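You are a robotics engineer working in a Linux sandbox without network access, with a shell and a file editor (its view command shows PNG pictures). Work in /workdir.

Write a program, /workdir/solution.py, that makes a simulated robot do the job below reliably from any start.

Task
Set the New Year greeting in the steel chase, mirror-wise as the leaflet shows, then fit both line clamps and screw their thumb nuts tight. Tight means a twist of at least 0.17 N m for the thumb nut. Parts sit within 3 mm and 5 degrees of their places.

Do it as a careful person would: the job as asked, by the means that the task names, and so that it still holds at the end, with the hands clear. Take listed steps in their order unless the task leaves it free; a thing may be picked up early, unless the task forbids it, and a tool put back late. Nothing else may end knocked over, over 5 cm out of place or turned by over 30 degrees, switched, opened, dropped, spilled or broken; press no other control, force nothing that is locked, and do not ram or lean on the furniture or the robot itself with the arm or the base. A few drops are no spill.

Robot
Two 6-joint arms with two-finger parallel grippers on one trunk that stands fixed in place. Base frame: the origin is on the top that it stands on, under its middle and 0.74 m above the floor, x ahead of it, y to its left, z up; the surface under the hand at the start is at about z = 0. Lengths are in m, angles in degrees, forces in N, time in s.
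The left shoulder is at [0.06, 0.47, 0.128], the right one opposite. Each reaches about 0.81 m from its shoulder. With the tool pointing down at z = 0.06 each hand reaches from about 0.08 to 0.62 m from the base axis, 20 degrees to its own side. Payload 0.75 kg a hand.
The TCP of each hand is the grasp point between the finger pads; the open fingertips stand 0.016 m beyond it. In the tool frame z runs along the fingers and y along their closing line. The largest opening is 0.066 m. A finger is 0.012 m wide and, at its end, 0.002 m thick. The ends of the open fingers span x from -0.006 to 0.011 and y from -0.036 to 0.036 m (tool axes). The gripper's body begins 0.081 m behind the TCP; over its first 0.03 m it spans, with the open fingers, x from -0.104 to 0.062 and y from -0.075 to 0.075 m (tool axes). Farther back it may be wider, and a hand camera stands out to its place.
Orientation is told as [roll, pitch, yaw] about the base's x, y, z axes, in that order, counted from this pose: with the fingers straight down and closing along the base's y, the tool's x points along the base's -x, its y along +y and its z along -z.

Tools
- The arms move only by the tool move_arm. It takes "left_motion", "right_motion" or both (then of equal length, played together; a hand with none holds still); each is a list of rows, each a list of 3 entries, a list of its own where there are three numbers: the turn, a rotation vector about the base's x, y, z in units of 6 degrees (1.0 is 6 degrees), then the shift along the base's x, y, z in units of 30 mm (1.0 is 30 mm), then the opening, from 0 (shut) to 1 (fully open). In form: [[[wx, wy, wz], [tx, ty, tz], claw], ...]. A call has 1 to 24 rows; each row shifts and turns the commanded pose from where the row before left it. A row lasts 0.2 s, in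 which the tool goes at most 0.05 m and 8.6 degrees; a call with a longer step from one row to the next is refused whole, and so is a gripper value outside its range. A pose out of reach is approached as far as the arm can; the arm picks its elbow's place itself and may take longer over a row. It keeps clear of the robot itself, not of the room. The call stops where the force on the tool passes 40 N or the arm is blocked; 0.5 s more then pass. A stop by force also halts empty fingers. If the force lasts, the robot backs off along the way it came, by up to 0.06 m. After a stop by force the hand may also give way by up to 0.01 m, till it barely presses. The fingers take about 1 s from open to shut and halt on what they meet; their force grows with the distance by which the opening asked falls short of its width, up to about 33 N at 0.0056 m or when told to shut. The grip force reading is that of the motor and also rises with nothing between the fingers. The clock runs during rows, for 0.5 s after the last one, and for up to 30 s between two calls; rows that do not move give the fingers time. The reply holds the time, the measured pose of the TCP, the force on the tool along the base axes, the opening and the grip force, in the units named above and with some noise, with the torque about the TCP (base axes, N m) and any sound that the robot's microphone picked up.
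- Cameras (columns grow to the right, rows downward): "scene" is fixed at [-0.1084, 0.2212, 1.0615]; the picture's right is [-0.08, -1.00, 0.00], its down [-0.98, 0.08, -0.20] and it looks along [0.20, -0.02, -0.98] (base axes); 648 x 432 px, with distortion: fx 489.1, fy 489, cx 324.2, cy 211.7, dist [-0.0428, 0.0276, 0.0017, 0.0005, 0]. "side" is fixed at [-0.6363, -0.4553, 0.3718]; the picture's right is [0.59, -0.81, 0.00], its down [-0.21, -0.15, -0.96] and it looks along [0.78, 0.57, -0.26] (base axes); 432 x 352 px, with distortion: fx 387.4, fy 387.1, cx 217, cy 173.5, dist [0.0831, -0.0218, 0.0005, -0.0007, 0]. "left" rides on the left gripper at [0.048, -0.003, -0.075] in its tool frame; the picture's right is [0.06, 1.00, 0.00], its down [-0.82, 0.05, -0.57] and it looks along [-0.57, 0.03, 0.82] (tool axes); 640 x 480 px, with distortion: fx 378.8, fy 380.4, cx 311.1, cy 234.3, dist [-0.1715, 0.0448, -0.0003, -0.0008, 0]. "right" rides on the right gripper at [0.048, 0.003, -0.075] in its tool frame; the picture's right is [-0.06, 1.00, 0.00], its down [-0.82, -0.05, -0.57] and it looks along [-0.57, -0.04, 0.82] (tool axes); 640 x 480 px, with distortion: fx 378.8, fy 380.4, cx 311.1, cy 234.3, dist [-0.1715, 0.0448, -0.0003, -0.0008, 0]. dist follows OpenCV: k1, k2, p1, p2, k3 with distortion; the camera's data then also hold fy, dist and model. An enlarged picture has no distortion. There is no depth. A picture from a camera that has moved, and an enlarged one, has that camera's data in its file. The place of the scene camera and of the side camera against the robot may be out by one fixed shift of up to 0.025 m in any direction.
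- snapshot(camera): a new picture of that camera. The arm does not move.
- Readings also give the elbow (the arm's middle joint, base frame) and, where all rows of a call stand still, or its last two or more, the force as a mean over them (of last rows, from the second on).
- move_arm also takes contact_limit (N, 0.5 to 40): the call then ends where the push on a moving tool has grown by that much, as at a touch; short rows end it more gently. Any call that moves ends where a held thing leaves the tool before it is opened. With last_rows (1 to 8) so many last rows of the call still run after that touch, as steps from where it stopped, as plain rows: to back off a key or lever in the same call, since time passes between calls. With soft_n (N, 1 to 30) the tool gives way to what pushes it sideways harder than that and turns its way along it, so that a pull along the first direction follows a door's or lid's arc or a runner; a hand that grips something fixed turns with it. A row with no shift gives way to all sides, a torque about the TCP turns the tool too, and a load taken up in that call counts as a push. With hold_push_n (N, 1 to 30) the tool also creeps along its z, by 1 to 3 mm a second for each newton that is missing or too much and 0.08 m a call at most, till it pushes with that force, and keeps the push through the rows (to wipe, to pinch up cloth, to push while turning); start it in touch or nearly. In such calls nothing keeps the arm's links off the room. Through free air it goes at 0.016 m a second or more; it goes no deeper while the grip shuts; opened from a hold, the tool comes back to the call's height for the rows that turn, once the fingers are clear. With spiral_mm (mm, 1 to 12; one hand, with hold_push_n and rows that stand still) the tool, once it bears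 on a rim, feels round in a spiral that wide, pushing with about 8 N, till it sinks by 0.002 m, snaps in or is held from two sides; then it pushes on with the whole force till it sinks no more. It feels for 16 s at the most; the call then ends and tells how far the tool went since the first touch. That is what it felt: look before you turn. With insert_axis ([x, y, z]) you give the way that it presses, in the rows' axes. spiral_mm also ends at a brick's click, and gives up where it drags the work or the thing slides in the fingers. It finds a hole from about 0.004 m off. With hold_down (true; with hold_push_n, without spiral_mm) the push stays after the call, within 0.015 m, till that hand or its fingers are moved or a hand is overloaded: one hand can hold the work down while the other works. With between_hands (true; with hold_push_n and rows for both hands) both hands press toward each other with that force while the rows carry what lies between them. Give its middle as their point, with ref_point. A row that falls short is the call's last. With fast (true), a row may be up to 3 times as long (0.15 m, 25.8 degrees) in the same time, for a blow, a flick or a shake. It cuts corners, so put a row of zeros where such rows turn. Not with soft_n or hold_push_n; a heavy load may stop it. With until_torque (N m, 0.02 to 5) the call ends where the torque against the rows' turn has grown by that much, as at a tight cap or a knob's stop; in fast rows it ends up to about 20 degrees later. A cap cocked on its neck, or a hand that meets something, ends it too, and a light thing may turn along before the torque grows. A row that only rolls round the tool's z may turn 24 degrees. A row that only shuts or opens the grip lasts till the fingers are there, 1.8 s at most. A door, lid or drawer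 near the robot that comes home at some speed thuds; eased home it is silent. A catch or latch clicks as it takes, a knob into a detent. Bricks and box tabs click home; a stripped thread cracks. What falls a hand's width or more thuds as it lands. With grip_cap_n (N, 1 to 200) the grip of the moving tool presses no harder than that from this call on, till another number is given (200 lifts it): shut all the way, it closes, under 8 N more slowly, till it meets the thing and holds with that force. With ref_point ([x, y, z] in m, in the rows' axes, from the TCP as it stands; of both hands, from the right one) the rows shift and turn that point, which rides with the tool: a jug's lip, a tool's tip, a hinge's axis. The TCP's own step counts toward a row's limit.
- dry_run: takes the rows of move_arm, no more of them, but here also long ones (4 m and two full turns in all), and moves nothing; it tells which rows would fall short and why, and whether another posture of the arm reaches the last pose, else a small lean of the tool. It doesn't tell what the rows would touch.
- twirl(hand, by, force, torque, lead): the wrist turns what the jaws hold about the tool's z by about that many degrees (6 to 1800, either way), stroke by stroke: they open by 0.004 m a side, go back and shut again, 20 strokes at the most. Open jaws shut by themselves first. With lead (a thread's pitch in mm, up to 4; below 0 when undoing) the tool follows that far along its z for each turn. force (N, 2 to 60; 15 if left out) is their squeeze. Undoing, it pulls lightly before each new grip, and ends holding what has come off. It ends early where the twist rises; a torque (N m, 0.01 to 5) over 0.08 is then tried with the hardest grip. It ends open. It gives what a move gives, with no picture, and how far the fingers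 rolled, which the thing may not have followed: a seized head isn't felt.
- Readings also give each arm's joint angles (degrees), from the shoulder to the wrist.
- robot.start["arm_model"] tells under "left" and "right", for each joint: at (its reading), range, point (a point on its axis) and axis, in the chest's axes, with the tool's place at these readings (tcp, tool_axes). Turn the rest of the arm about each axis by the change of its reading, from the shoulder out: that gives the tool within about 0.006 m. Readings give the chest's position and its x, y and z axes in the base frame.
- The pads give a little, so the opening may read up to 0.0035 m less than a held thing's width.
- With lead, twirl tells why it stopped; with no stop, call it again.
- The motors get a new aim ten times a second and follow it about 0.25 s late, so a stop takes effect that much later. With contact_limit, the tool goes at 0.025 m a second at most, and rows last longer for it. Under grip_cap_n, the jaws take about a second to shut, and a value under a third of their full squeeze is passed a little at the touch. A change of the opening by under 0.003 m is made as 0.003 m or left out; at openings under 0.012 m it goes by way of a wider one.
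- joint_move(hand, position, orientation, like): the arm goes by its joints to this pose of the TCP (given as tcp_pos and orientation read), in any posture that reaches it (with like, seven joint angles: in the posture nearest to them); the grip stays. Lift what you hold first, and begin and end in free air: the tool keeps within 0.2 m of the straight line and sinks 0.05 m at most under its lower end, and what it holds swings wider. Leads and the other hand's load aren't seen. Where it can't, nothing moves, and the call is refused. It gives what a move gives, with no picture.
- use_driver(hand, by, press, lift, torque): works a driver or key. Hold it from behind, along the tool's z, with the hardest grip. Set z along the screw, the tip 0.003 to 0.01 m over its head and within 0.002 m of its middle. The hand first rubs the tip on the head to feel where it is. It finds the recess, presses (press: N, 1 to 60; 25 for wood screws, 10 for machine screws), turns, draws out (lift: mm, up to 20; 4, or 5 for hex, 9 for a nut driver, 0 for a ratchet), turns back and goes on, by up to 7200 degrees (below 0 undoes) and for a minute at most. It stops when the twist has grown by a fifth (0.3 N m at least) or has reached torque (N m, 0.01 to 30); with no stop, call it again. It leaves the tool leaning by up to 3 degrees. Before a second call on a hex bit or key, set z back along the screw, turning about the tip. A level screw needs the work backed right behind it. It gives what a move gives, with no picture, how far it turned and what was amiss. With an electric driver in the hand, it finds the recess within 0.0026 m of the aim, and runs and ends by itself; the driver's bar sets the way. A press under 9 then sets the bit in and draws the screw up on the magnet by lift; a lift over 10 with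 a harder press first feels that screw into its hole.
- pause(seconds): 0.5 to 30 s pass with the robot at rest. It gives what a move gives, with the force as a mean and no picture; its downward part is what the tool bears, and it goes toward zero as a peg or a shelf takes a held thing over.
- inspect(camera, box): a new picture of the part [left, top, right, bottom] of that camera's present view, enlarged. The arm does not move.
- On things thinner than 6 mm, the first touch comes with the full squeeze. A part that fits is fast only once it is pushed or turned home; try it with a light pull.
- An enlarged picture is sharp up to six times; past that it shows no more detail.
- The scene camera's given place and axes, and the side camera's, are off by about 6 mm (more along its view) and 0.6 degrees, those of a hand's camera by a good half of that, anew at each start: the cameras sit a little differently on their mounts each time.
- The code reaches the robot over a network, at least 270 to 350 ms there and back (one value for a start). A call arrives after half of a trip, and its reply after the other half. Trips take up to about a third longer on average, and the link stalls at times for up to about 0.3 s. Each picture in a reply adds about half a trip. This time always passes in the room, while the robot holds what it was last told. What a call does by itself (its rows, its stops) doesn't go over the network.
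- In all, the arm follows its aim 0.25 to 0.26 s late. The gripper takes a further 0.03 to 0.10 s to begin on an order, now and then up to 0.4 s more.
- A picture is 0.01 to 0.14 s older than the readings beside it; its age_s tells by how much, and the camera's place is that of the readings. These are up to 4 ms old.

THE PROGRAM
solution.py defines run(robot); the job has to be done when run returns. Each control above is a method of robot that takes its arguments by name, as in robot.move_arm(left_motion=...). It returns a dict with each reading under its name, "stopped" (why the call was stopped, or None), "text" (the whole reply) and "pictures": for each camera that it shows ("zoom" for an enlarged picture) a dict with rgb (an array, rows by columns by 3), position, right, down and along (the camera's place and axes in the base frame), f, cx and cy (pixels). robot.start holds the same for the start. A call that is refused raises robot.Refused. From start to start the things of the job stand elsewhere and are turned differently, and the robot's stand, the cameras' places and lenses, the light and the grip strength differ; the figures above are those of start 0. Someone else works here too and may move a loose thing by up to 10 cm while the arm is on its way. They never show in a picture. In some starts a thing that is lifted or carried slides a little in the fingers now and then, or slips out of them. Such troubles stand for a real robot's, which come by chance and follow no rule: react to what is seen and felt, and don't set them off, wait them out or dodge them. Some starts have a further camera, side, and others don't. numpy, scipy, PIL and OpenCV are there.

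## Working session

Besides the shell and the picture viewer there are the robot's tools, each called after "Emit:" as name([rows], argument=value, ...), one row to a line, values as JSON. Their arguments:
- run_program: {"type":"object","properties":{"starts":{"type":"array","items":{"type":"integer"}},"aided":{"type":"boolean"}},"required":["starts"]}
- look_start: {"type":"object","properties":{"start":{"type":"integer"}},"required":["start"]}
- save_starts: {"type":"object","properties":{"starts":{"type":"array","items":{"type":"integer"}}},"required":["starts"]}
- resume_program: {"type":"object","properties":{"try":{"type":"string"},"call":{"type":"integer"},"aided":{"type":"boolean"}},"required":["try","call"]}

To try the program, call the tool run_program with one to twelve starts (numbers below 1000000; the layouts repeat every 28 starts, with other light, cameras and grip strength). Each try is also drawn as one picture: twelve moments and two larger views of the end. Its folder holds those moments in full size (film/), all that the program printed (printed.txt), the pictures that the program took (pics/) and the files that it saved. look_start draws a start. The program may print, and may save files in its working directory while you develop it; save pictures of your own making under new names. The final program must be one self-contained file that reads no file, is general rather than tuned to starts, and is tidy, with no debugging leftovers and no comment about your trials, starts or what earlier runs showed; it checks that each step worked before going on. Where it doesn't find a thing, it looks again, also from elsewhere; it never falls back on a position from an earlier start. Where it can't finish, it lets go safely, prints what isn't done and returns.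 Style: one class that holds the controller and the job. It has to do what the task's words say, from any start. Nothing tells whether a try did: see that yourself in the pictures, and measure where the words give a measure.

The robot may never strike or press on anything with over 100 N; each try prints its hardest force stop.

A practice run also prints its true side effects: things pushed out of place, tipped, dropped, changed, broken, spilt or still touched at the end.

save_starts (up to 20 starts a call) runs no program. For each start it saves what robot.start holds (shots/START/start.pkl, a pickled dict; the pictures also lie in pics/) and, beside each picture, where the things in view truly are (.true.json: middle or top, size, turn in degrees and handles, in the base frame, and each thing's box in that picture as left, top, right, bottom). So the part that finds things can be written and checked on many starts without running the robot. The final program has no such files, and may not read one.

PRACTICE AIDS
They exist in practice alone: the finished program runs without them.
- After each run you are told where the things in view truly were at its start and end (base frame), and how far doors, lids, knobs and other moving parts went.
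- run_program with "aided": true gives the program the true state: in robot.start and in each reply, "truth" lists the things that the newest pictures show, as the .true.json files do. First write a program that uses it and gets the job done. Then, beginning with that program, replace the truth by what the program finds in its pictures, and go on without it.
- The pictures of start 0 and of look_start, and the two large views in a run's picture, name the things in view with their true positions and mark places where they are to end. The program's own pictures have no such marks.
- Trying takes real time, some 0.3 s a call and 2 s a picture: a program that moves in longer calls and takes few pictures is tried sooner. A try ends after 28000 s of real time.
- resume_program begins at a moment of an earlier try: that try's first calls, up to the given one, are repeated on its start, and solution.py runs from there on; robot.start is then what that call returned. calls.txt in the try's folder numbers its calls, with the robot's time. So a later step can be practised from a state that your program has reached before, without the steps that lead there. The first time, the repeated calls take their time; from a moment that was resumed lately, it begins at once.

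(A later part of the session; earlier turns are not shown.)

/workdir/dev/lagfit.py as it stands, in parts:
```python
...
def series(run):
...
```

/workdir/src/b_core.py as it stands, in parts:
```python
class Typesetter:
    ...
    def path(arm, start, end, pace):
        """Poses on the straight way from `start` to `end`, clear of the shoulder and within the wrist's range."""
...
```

View /workdir/tmp/m.png

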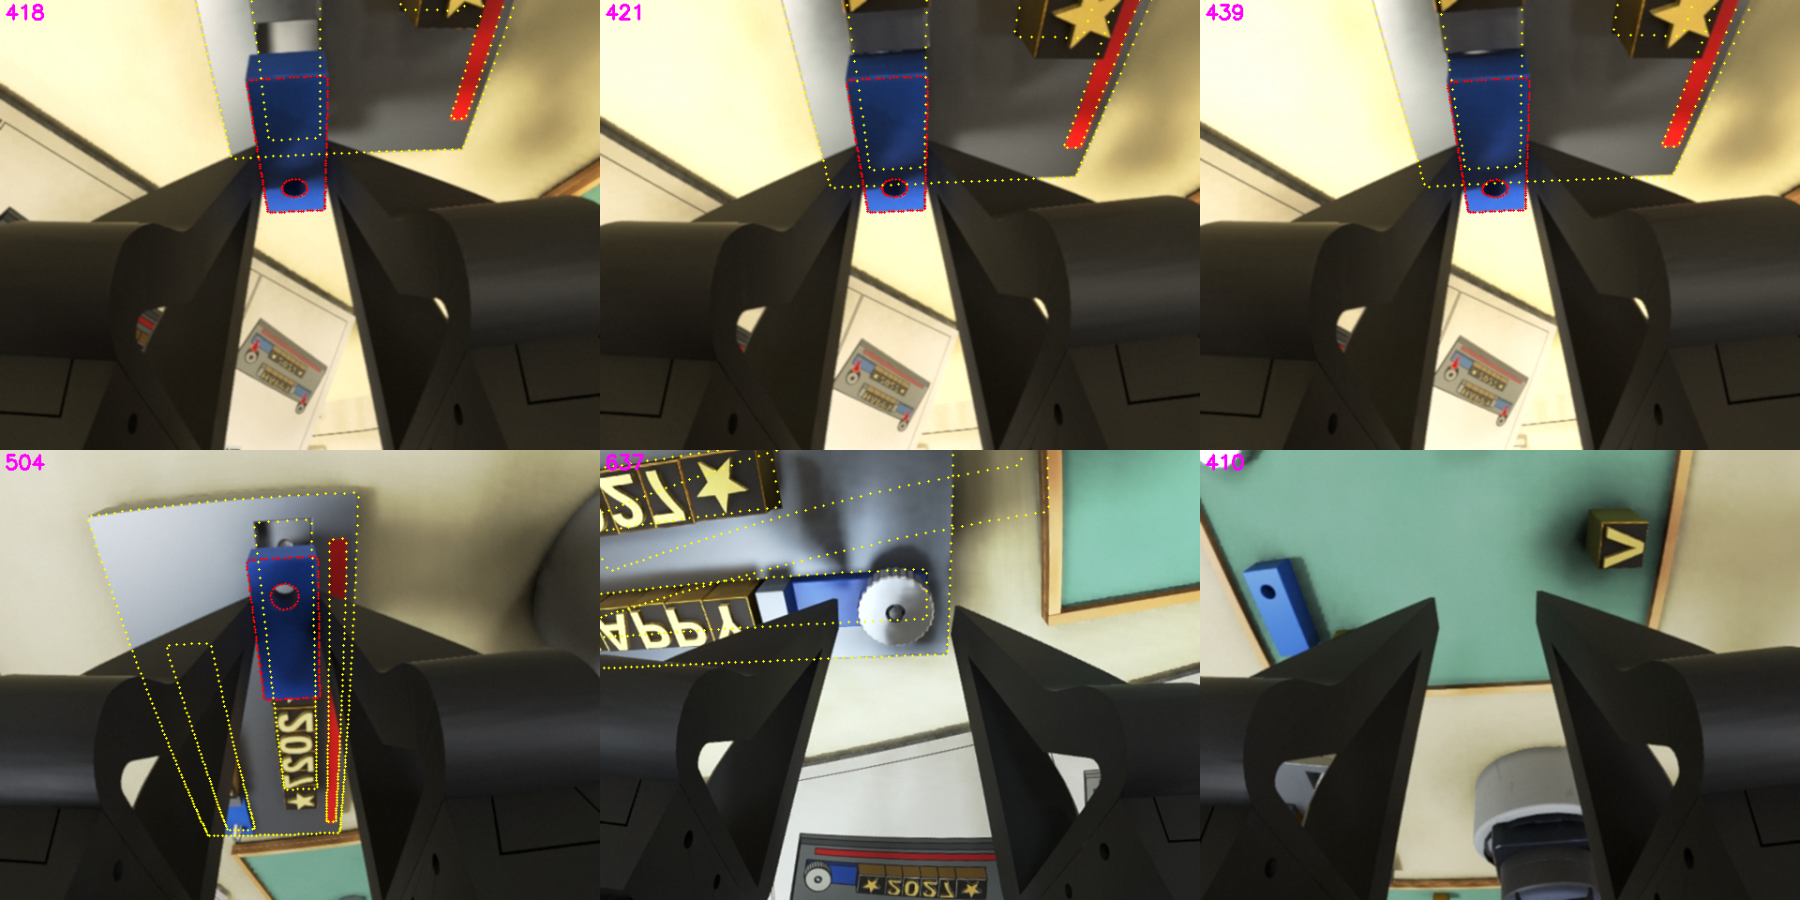

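```bash
cd /workdir && cat > dev/lag3.py <<'EOF'
import sys;sys.path.insert(0,'/workdir/dev')
from lagfit import *
import os
for run in sys.argv[1:]:
    f=f'tmp/lag_{run}.pkl'
    if not os.path.exists(f): pickle.dump(series(run),open(f,'wb'))
    S=pickle.load(open(f,'rb'))
    for i in(0,1):
        X=S[i];ok=(X[:,1]>44)&(X[:,3]>0)&(X[:,3]<8)&(np.abs(X[:,10:16]).max(1)<15);out=[]
        for j in range(6):
            mv=X[:,10+j];m=ok&(np.abs(mv)>(.1 if j in(0,3,5) else .3));u=(X[:,2]-400)/150;d=np.sign(mv)
            F=np.c_[u*0+1,u,d,d*u,np.clip(mv/X[:,3].clip(1),-3,3)][m];y=X[m,4+j];w=np.ones(len(y))
            for _ in range(8):
                c=np.linalg.solve(F.T@(F*w[:,None])+.05*np.eye(5),F.T@(w*y));e=y-F@c;w=1/(1+(e/.25)**2)
            out.append(f'{run[4:]}{"LR"[i]} j{j+1} n{len(y):3d} '+' '.join(f'{a:5.2f}' for a in c)+f'  mad {1.48*np.median(np.abs(e)):.2f} p90 {np.percentile(np.abs(e),90):.2f}')
        yield_=out;globals().setdefault('ALL',[]).append(out)
for j in range(6):
    for o in ALL: print(o[j])
    print()
EOF
python dev/lag3.py 019_start0 019_start1 019_start4 019_start6
```

```text
start0L j1 n 71  0.04 -0.08  0.09  0.04  0.11  mad 0.32 p90 0.60
start0R j1 n 47 -0.08 -0.09 -0.08 -0.12  0.16  mad 0.21 p90 0.55
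start1L j1 n 30  0.03 -0.05  0.06  0.09  0.13  mad 0.15 p90 0.26
start1R j1 n 57 -0.09 -0.11  0.15 -0.02  0.25  mad 0.16 p90 0.41
start4L j1 n 37 -0.08 -0.14  0.18  0.11 -0.13  mad 0.14 p90 0.26
start4R j1 n 46  0.02  0.04  0.16  0.01  0.12  mad 0.11 p90 0.24
start6L j1 n 51  0.08  0.04  0.04  0.05  0.07  mad 0.21 p90 0.33
start6R j1 n 40  0.07  0.05  0.12  0.06  0.04  mad 0.21 p90 0.42

start0L j2 n 58 -1.37 -0.60  1.05  0.25  0.05  mad 0.25 p90 0.44
start0R j2 n 37 -1.04 -0.60  0.99  0.13 -0.06  mad 0.18 p90 0.51
start1L j2 n 43 -1.20 -0.65  0.98  0.27  0.08  mad 0.23 p90 0.38
start1R j2 n 83 -1.24 -0.55  1.04  0.22  0.06  mad 0.22 p90 0.56
start4L j2 n 59 -1.29 -0.56  1.03  0.25  0.10  mad 0.18 p90 0.33
start4R j2 n 55 -1.23 -0.52  1.05  0.23 -0.06  mad 0.22 p90 0.82
start6L j2 n103 -1.15 -0.61  0.94  0.23 -0.01  mad 0.17 p90 0.35
start6R j2 n 55 -1.10 -0.53  0.93  0.28  0.07  mad 0.20 p90 0.42

start0L j3 n 69 -0.20  0.12  0.23 -0.12  0.14  mad 0.27 p90 0.68
start0R j3 n 43 -0.35 -0.00  0.47  0.14  0.03  mad 0.27 p90 0.52
start1L j3 n 54  0.04  0.28  0.21  0.02  0.19  mad 0.25 p90 0.65
start1R j3 n117 -0.16  0.17  0.48 -0.01 -0.09  mad 0.34 p90 0.58
start4L j3 n 83 -0.18  0.12  0.31 -0.08  0.11  mad 0.22 p90 0.52
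start4R j3 n 86 -0.30  0.13  0.58 -0.04 -0.16  mad 0.25 p90 0.56
start6L j3 n133 -0.28  0.09  0.34 -0.06  0.01  mad 0.16 p90 0.37
start6R j3 n 75 -0.29  0.11  0.39 -0.05  0.10  mad 0.30 p90 0.40

start0L j4 n 31  0.05  0.01 -0.05 -0.01 -0.08  mad 0.13 p90 0.18
start0R j4 n 24  0.01 -0.02 -0.03  0.03 -0.01  mad 0.06 p90 0.23
start1L j4 n 25  0.06  0.05 -0.05  0.04  0.23  mad 0.08 p90 0.18
start1R j4 n 68  0.01  0.16 -0.03  0.05  0.16  mad 0.16 p90 0.32
start4L j4 n 31  0.01 -0.01 -0.01 -0.01  0.08  mad 0.09 p90 0.19
start4R j4 n 38  0.01  0.07  0.01  0.04  0.09  mad 0.14 p90 0.31
start6L j4 n 35  0.01  0.00 -0.08 -0.02  0.59  mad 0.10 p90 0.14
start6R j4 n 55  0.04  0.05 -0.04  0.02  0.16  mad 0.13 p90 0.21

start0L j5 n 64 -0.01 -0.12  0.23 -0.03  0.01  mad 0.22 p90 0.44
start0R j5 n 38 -0.07  0.03  0.33  0.05  0.03  mad 0.23 p90 0.62
start1L j5 n 58 -0.33 -0.13 -0.06  0.10  0.15  mad 0.22 p90 0.55
start1R j5 n127 -0.13 -0.17  0.14 -0.04  0.06  mad 0.32 p90 0.55
start4L j5 n 88 -0.04 -0.00  0.10 -0.01  0.11  mad 0.19 p90 0.39
start4R j5 n 97 -0.05 -0.13  0.09  0.05  0.08  mad 0.27 p90 0.52
start6L j5 n144 -0.04 -0.01  0.17  0.02  0.06  mad 0.20 p90 0.33
start6R j5 n 76 -0.05 -0.08  0.01  0.06  0.17  mad 0.26 p90 0.43

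start0L j6 n 65  0.02 -0.16  0.02  0.03  0.22  mad 0.31 p90 0.90
start0R j6 n 43 -0.10 -0.08  0.01  0.25  0.21  mad 0.37 p90 0.57
start1L j6 n 48  0.01 -0.01 -0.02  0.09  0.13  mad 0.31 p90 0.53
start1R j6 n105 -0.23 -0.21  0.09  0.06  0.21  mad 0.30 p90 0.55
start4L j6 n 58 -0.00 -0.07  0.02 -0.01 -0.06  mad 0.23 p90 0.41
start4R j6 n 77 -0.05 -0.07  0.06  0.06  0.17  mad 0.24 p90 0.34
start6L j6 n 86  0.12  0.05  0.08  0.14  0.24  mad 0.24 p90 0.42
start6R j6 n 73  0.03 -0.07  0.00  0.08  0.02  mad 0.29 p90 0.51
```

```bash
cd /workdir; wc -l src/*.py dev/tail2.py; cat src/a_head.py
```

```text
  285 src/a_head.py
  508 src/b_core.py
  539 src/c_job.py
    2 src/d_run.py
  118 dev/tail2.py
 1452 total
"""Set "HAPPY 2027" mirror-wise in the chase, fit both line clamps and tighten their nuts.

Lengths are in millimetres and poses are 4x4 matrices. A thing's frame lies in the middle of its
foot, x along the line of type and y toward the head of the letter.

One Kalman filter holds the joint offsets of both arms, the seats of the hand cameras and the poses
of all things. It is fed by fitting known outlines to the edges in the hand cameras' pictures.
"""
import re
from types import SimpleNamespace as Record

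import cv2
import numpy as np
from scipy.linalg import block_diag
from scipy.spatial.transform import Rotation

# The two lines, each from the closed end of its slot; `way` is the side of that end along x.
LINES = (Record(y=21.0, way=1, kinds=("space", "H", "A", "P", "P", "Y", "space")),
         Record(y=-21.0, way=-1, kinds=("star", "7", "2", "0", "2", "star")))
NUT_TORQUE = 0.17

CHASE_TOP, SLOT_FLOOR, SLOT_HALF, SLOT_END, SLOT_BACK = 15.0, 8.0, 9.5, 51.0, 97.0
STUD_X, STUD_TOP, PITCH = 86.0, 29.0, 1.0
NUT_START, NUT_SEAT = 26.5, 20.0
FELT, DEPTH, RELIEF, CLAMP_HOLE = 7.0, 17.7, 2.2, 12.3
SIZES = {"chase": (210.0, 92.0, CHASE_TOP), "space": (9.8, DEPTH, 19.0),
         "clamp": (45.5, DEPTH, 12.0), "nut": (24.6, 24.6, 8.0)}
WIDTHS = {"H": 17.0, "A": 17.5, "P": 14.3, "Y": 16.2, "star": 22.8, "2": 13.6, "0": 13.9,
          "7": 12.9, "6": 14.7, "R": 15.2, "V": 18.0}
SIZES.update({kind: (width, DEPTH, 23.0) for kind, width in WIDTHS.items()})
PIECES = [kind for kind in SIZES if kind != "chase"]
REPEATS = {"H": 180, "0": 180, "space": 180, "nut": 10}  # degrees after which a piece looks the same
GRIP_DEPTHS = {"space": 9.0, "clamp": 6.0, "nut": 6.0, **dict.fromkeys(WIDTHS, 11.0)}

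# Outlines of the raised, mirrored faces; the face lies to the left, and "/" begins a counter.
GLYPHS = {
    "H": "-7.1,7.2 -7.1,-7.2 -3.5,-7.2 -3.5,-1 3.5,-1 3.5,-7.2 7.1,-7.2 7.1,7.2 3.5,7.2 3.5,1.5 "
         "-3.5,1.5 -3.5,7.2",
    "A": "-1.9,7.2 -7.35,-7.2 -4.25,-7.2 -2.8,-3.5 2.8,-3.5 4.25,-7.2 7.35,-7.2 1.9,7.2 / "
         "0,4.9 2.1,-1.2 -2.1,-1.2",
    "P": "-4.3,6.2 -5.3,5.1 -5.8,3.4 -5.7,1.4 -4.9,-.4 -3.6,-1.5 -2,-2.1 2.75,-2.1 2.75,-7.2 "
         "5.75,-7.2 5.75,7.2 -1.5,7.2 -3.1,6.9 / "
         "2.75,4.8 2.75,.2 -1,.2 -2.2,.8 -2.8,2.1 -2.7,3.6 -2,4.4 -.8,4.8",
    "Y": "-6.75,7.2 -1.55,-1.3 -1.55,-7.2 1.55,-7.2 1.55,-1.3 6.75,7.2 3.55,7.2 0,1.2 -3.55,7.2",
    "star": "-7.55,1.8 -3.15,-1.8 -4.7,-7.15 0,-4.05 4.7,-7.15 3.15,-1.8 7.55,1.8 1.95,2 0,7.2 "
            "-1.95,2",
    "2": "-3.4,6.5 -4.5,5.5 -5.1,4.2 -5,1.8 -3.7,-.1 .4,-3.2 1.7,-4.8 -5.35,-4.8 -5.35,-7.2 "
         "5.35,-7.2 5.35,-5.2 4.5,-3.7 2.4,-1.6 -1.2,1.4 -2.1,3 -1.7,4.2 -.4,4.9 1.3,4.6 2.2,3 "
         "5.25,3.1 4.7,5.1 3.2,6.6 1.3,7.2 -1.6,7.1",
    "0": "0,7.25 -2.6,6.75 -4.25,5.5 -5.2,3.5 -5.6,0 -5.2,-3.5 -4.15,-5.5 -2.5,-6.75 0,-7.25 "
         "2.5,-6.75 4.15,-5.5 5.2,-3.5 5.6,0 5.2,3.5 4.25,5.5 2.6,6.75 / "
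         "0,5.1 1.3,4.7 2.05,3.4 2.35,0 2.05,-3.4 1.3,-4.6 0,-5 -1.3,-4.6 -2.05,-3.4 -2.35,0 "
         "-2.05,3.4 -1.3,4.7",
    "7": "-5.05,7.2 -5.05,4.9 -2.7,1.2 -1.3,-1.6 -.45,-4.2 -.15,-7.2 2.85,-7.2 2.6,-4.4 1.75,-1.7 "
         ".55,.6 -2.25,4.85 5.05,4.85 5.05,7.2",
    "6": "-2.2,7 -4.4,6 -5.4,4 -2.4,3.6 -1.2,4.9 .9,4.8 2.3,3.2 2.6,.7 -.2,2 -3.8,1.4 -5.7,-.8 "
         "-5.8,-3.8 -3.8,-6.4 -.6,-7.2 3.2,-6.4 5.5,-3.4 5.9,1.4 4.4,5.2 1.6,7 / "
         "-.8,-.1 1.5,-.4 2.4,-2.2 1.8,-4.2 0,-5 -2,-4.2 -2.5,-2",
    "R": "-3.9,6.4 -5.2,4.7 -5.5,2.1 -4.6,.2 -2.6,-1.2 -6.1,-7.2 -3.1,-7.2 .1,-1.7 3.25,-1.7 "
         "3.25,-7.2 6.1,-7.2 6.1,7.2 -1.3,7.2 / -2.5,3.8 -1.1,4.8 3.25,4.8 3.25,.6 -1.3,.6 -2.7,2.1",
    "V": "-7.6,7.2 -1.75,-7.2 1.75,-7.2 7.6,7.2 4.1,7.2 0,-4.6 -4.1,7.2",
}

# What grows toward the inside of an outline, as a mix of red, green and blue; "any" has no sign.
COLOURS = {"light": (.58, .58, .58), "dark": (-.58, -.58, -.58), "red": (1, -.5, -.5),
           "steel": (-.5, -.5, 1), "blue": (-1, 0, 1), "green": (-1, 1, 0), "any": (0, 0, 0)}

# The gripper, in the tool frame. Finger edges: outer, tip, tip and back, for a shut +y finger.
FULL_OPENING, WRIST = 66.0, 200.0
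TIP = np.array([3.5, 0.0, 15.3])
FINGER_EDGES = (((14.2, 15.7, -14), (8.7, 1.6, 15.5)), ((9.5, 0, 15.37), (-1, -.11, 15.2)),
                ((-1, -.11, 15.2), (-11.9, 2.96, -14)))
FINGER_COVER = ((11, -1, 17), (-2, -1, 17), (-26, 4, -40), (-15, 60, -45), (14, 75, -30),
                (17, 22, -22), (11, 3, 17))
DOWN = np.diag([-1.0, 1.0, -1.0, 1.0])
JOINTS = [0, 1, 3, 4, 5, 6]
DEGREE = np.pi / 180
CARRY, STROKE = 85.0, 320.0

# The points of the table that a survey may have to look at.
GRID = np.mgrid[-140:660:20, -560:580:20]
TABLE = GRID.reshape(2, -1).T.astype(float)

# Where to try next, as x, y and turn, when a thing has landed on the rim of its slot or on its stud.
ACROSS = [(0, side * far, side * twist) for far, twist in ((2, 0), (3.5, 0), (2, 2), (2, -2)) for side in (1, -1)]
AROUND = [((2 + leg / 6) * np.cos(leg), (2 + leg / 6) * np.sin(leg), 0) for leg in range(19)]


def shift(x=0.0, y=0.0, z=0.0):
    pose = np.eye(4)
    pose[:3, 3] = x, y, z
    return pose


def step_pose(step):
    """The pose that a shift and a rotation vector stand for."""
    pose = shift(*step[:3])
    pose[:3, :3] = cv2.Rodrigues(np.array(step[3:], float))[0]
    return pose


def pose_step(pose):
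    return np.r_[pose[:3, 3], Rotation.from_matrix(pose[:3, :3]).as_rotvec()]


def turn(axis, degrees):
    return step_pose(np.eye(6)[3 + "xyz".index(axis)] * degrees * DEGREE)


def frame(axes, position):
    """A pose from three roughly square axes and a position."""
    left, _, right = np.linalg.svd(np.array(axes, float).T)
    pose = shift(*position)
    pose[:3, :3] = left @ right
    return pose


def invert(pose):
    return np.linalg.inv(pose)


def apply(pose, points):
    return np.asarray(points, float) @ pose[:3, :3].T + pose[:3, 3]


def adjoint(pose):
    axes = pose[:3, :3]
    return np.block([[axes, np.cross(pose[:3, 3], axes.T).T], [np.zeros((3, 3)), axes]])


def difference(pose, other):
    """The shift and the turn about base axes that lead from `other` to `pose`."""
    return np.r_[pose[:3, 3] - other[:3, 3], pose_step(pose @ invert(other))[3:]]


def displaced(pose, step):
    moved = step_pose(np.r_[0, 0, 0, step[3:]]) @ pose
    moved[:3, 3] = pose[:3, 3] + step[:3]
    return moved


def bearing(vector):
    return np.degrees(np.arctan2(vector[1], vector[0]))


def wrap(degrees):
    return (degrees + 180) % 360 - 180


def distances(points, others):
    """How far each of `points` lies from the nearest of `others`, seen from above."""
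    others = np.reshape(others, (-1, 2))
    return np.linalg.norm(np.asarray(points)[..., None, :2] - others, axis=-1).min(-1, initial=1000)


def spread(shifts, degrees):
    return np.r_[np.broadcast_to(shifts, 3), np.broadcast_to(degrees, 3) * DEGREE]


def rectangle(x0, x1, y0, y1):
    return np.array([(x0, y0), (x1, y0), (x1, y1), (x0, y1)], float)


def circle(x, radius):
    angles = np.arange(24) * np.pi / 12
    return np.c_[x + radius * np.cos(angles), radius * np.sin(angles)]


def box_corners(size):
    foot = rectangle(-size[0] / 2, size[0] / 2, -size[1] / 2, size[1] / 2)
    return np.r_[np.c_[foot, np.zeros(4)], np.c_[foot, np.full(4, size[2])]]


def outline(polygon, z, colour, spacing, weight=1.0, near=1.0):
    """Edge samples round a polygon: point, tangent, colour, weight, and weight on the near side."""
    samples = []
    for start, end in zip(polygon, np.roll(polygon, -1, 0)):
        length = np.linalg.norm(end - start)
        count = max(1, round(length / spacing))
        for part in (np.arange(count) + .5) / count:
            samples.append([*(start + part * (end - start)), z, *((end - start) / length), 0,
                            *COLOURS[colour], weight, weight * near])
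    return samples


def make_shape(samples, size):
    samples = np.array(samples)
    return Record(points=samples[:, :3], tangents=samples[:, 3:6], colours=samples[:, 6:9],
                  weights=samples[:, 9], near=samples[:, 10], size=np.array(size))


def glyph_loops(kind):
    return [np.array([corner.split(",") for corner in loop.split()], float) for loop in GLYPHS[kind].split("/")]


def glyph_picture(kind, offset, half, cell):
    fine = np.zeros((4 * (2 * half + 1),) * 2, np.float32)
    loops = [((loop + offset) / cell + half) * 4 + 1.5 for loop in glyph_loops(kind)]
    cv2.fillPoly(fine, [np.round(loop).astype(np.int32) for loop in loops], 1)
    return cv2.GaussianBlur(cv2.resize(fine, None, fx=.25, fy=.25, interpolation=cv2.INTER_AREA), (0, 0), 1)


def shape_of(kind):
    """The edges by which a thing is known, all in the plane of its top."""
    width, depth, top = SIZES[kind]
    rim = rectangle(-width / 2, width / 2, -depth / 2, depth / 2)
    if kind == "chase":
        samples = outline(rim, top, "steel", 3)
        samples += outline(rectangle(-90, 90, -42.55, -36.5), top, "red", 3)
        for line in LINES:
            ends = sorted((line.way * SLOT_END, -line.way * SLOT_BACK))
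            slot = rectangle(*ends, line.y - SLOT_HALF, line.y + SLOT_HALF)
            samples += outline(slot, top, "any", 3, .2)
    elif kind == "clamp":
        samples = outline(rim, top, "blue", 1.5, near=0) + outline(rim, top, "any", 3, .3)
        samples += outline(circle(CLAMP_HOLE, 3.7)[::-1], top, "light", 1, near=.4)
    elif kind == "nut":
        samples = outline(circle(0, width / 2 - .3), top, "any", 1.5, .5)
        samples += outline(circle(0, 3.3), top, "any", 1, 1.5)
    elif kind == "space":
        samples = outline(rim - .15 * np.sign(rim), top, "any", 1)
    else:
        samples = []
        for polygon in glyph_loops(kind):
            samples += outline(polygon, top, "light", 1.2, near=.15)
        samples += outline(rim, top - RELIEF, "any", 2, .3, near=.3)
    return make_shape(samples, SIZES[kind])


def finger_shape(opening):
    """The edges of both fingertips as the hand's camera sees them against the table."""
    samples = []
    for side in (-1, 1):
        for edge in FINGER_EDGES:
            start, end = (np.array(edge) + (0, opening / 2, 0)) * (1, side, 1)
            tangent = side * (end - start) / np.linalg.norm(end - start)
            samples += [[*(start + part * (end - start)), *tangent, *COLOURS["dark"], 1, 1]
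                        for part in np.linspace(.12, .88, 10)]
    return make_shape(samples, (0, 0, 0))


def project(picture, points):
    """Pixels of points that are given in the camera's frame."""
    depth = np.maximum(points[..., 2], 1.0)
    x, y = points[..., 0] / depth, points[..., 1] / depth
    k1, k2, p1, p2, k3 = picture.dist
    r2 = np.minimum(x * x + y * y, 2.0)
    gain = 1 + r2 * (k1 + r2 * (k2 + r2 * k3))
    return np.stack([x * gain + 2 * p1 * x * y + p2 * (r2 + 2 * x * x),
                     y * gain + p1 * (r2 + 2 * y * y) + 2 * p2 * x * y], -1) * picture.focal + picture.centre


def sample(image, pixels, outside=None):
    grid = pixels.reshape(len(pixels), -1, 2).astype(np.float32)
    border = cv2.BORDER_REPLICATE if outside is None else cv2.BORDER_CONSTANT
    values = cv2.remap(image, grid, None, cv2.INTER_LINEAR, borderMode=border, borderValue=outside or 0)
    return values.reshape(pixels.shape[:-1] + image.shape[2:])


def cover(mask, pixels):
    cv2.fillPoly(mask, [np.round(np.clip(pixels, -3000, 3000)).astype(np.int32)], 0)


def is_felt(colours):
    red, green, blue = np.moveaxis(colours, -1, 0)
    return (green > 1.15 * red + 1) & (green > 1.02 * blue)


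def job_steps():
    """All types, then the clamps, then the nuts, each with its place in the chase."""
    types, clamps, nuts = [], [], []
    for number, line in enumerate(LINES, 1):
        edge, before = SLOT_END, None
        for kind in line.kinds:
            edge -= SIZES[kind][0] + .2
            place = shift(line.way * (edge + SIZES[kind][0] / 2), line.y, SLOT_FLOOR)
            types.append(Record(kind=kind, line=line, number=number, place=place, before=before, thing=None))
            before = types[-1]
        stud = shift(-line.way * STUD_X, line.y) @ turn("z", 90 + 90 * line.way)
        for steps, kind, place in ((clamps, "clamp", stud @ shift(-CLAMP_HOLE, 0, SLOT_FLOOR)),
                                   (nuts, "nut", stud @ shift(z=NUT_START))):
            steps.append(Record(kind=kind, line=line, number=number, place=place, before=before, thing=None))
    return types + clamps + nuts
```

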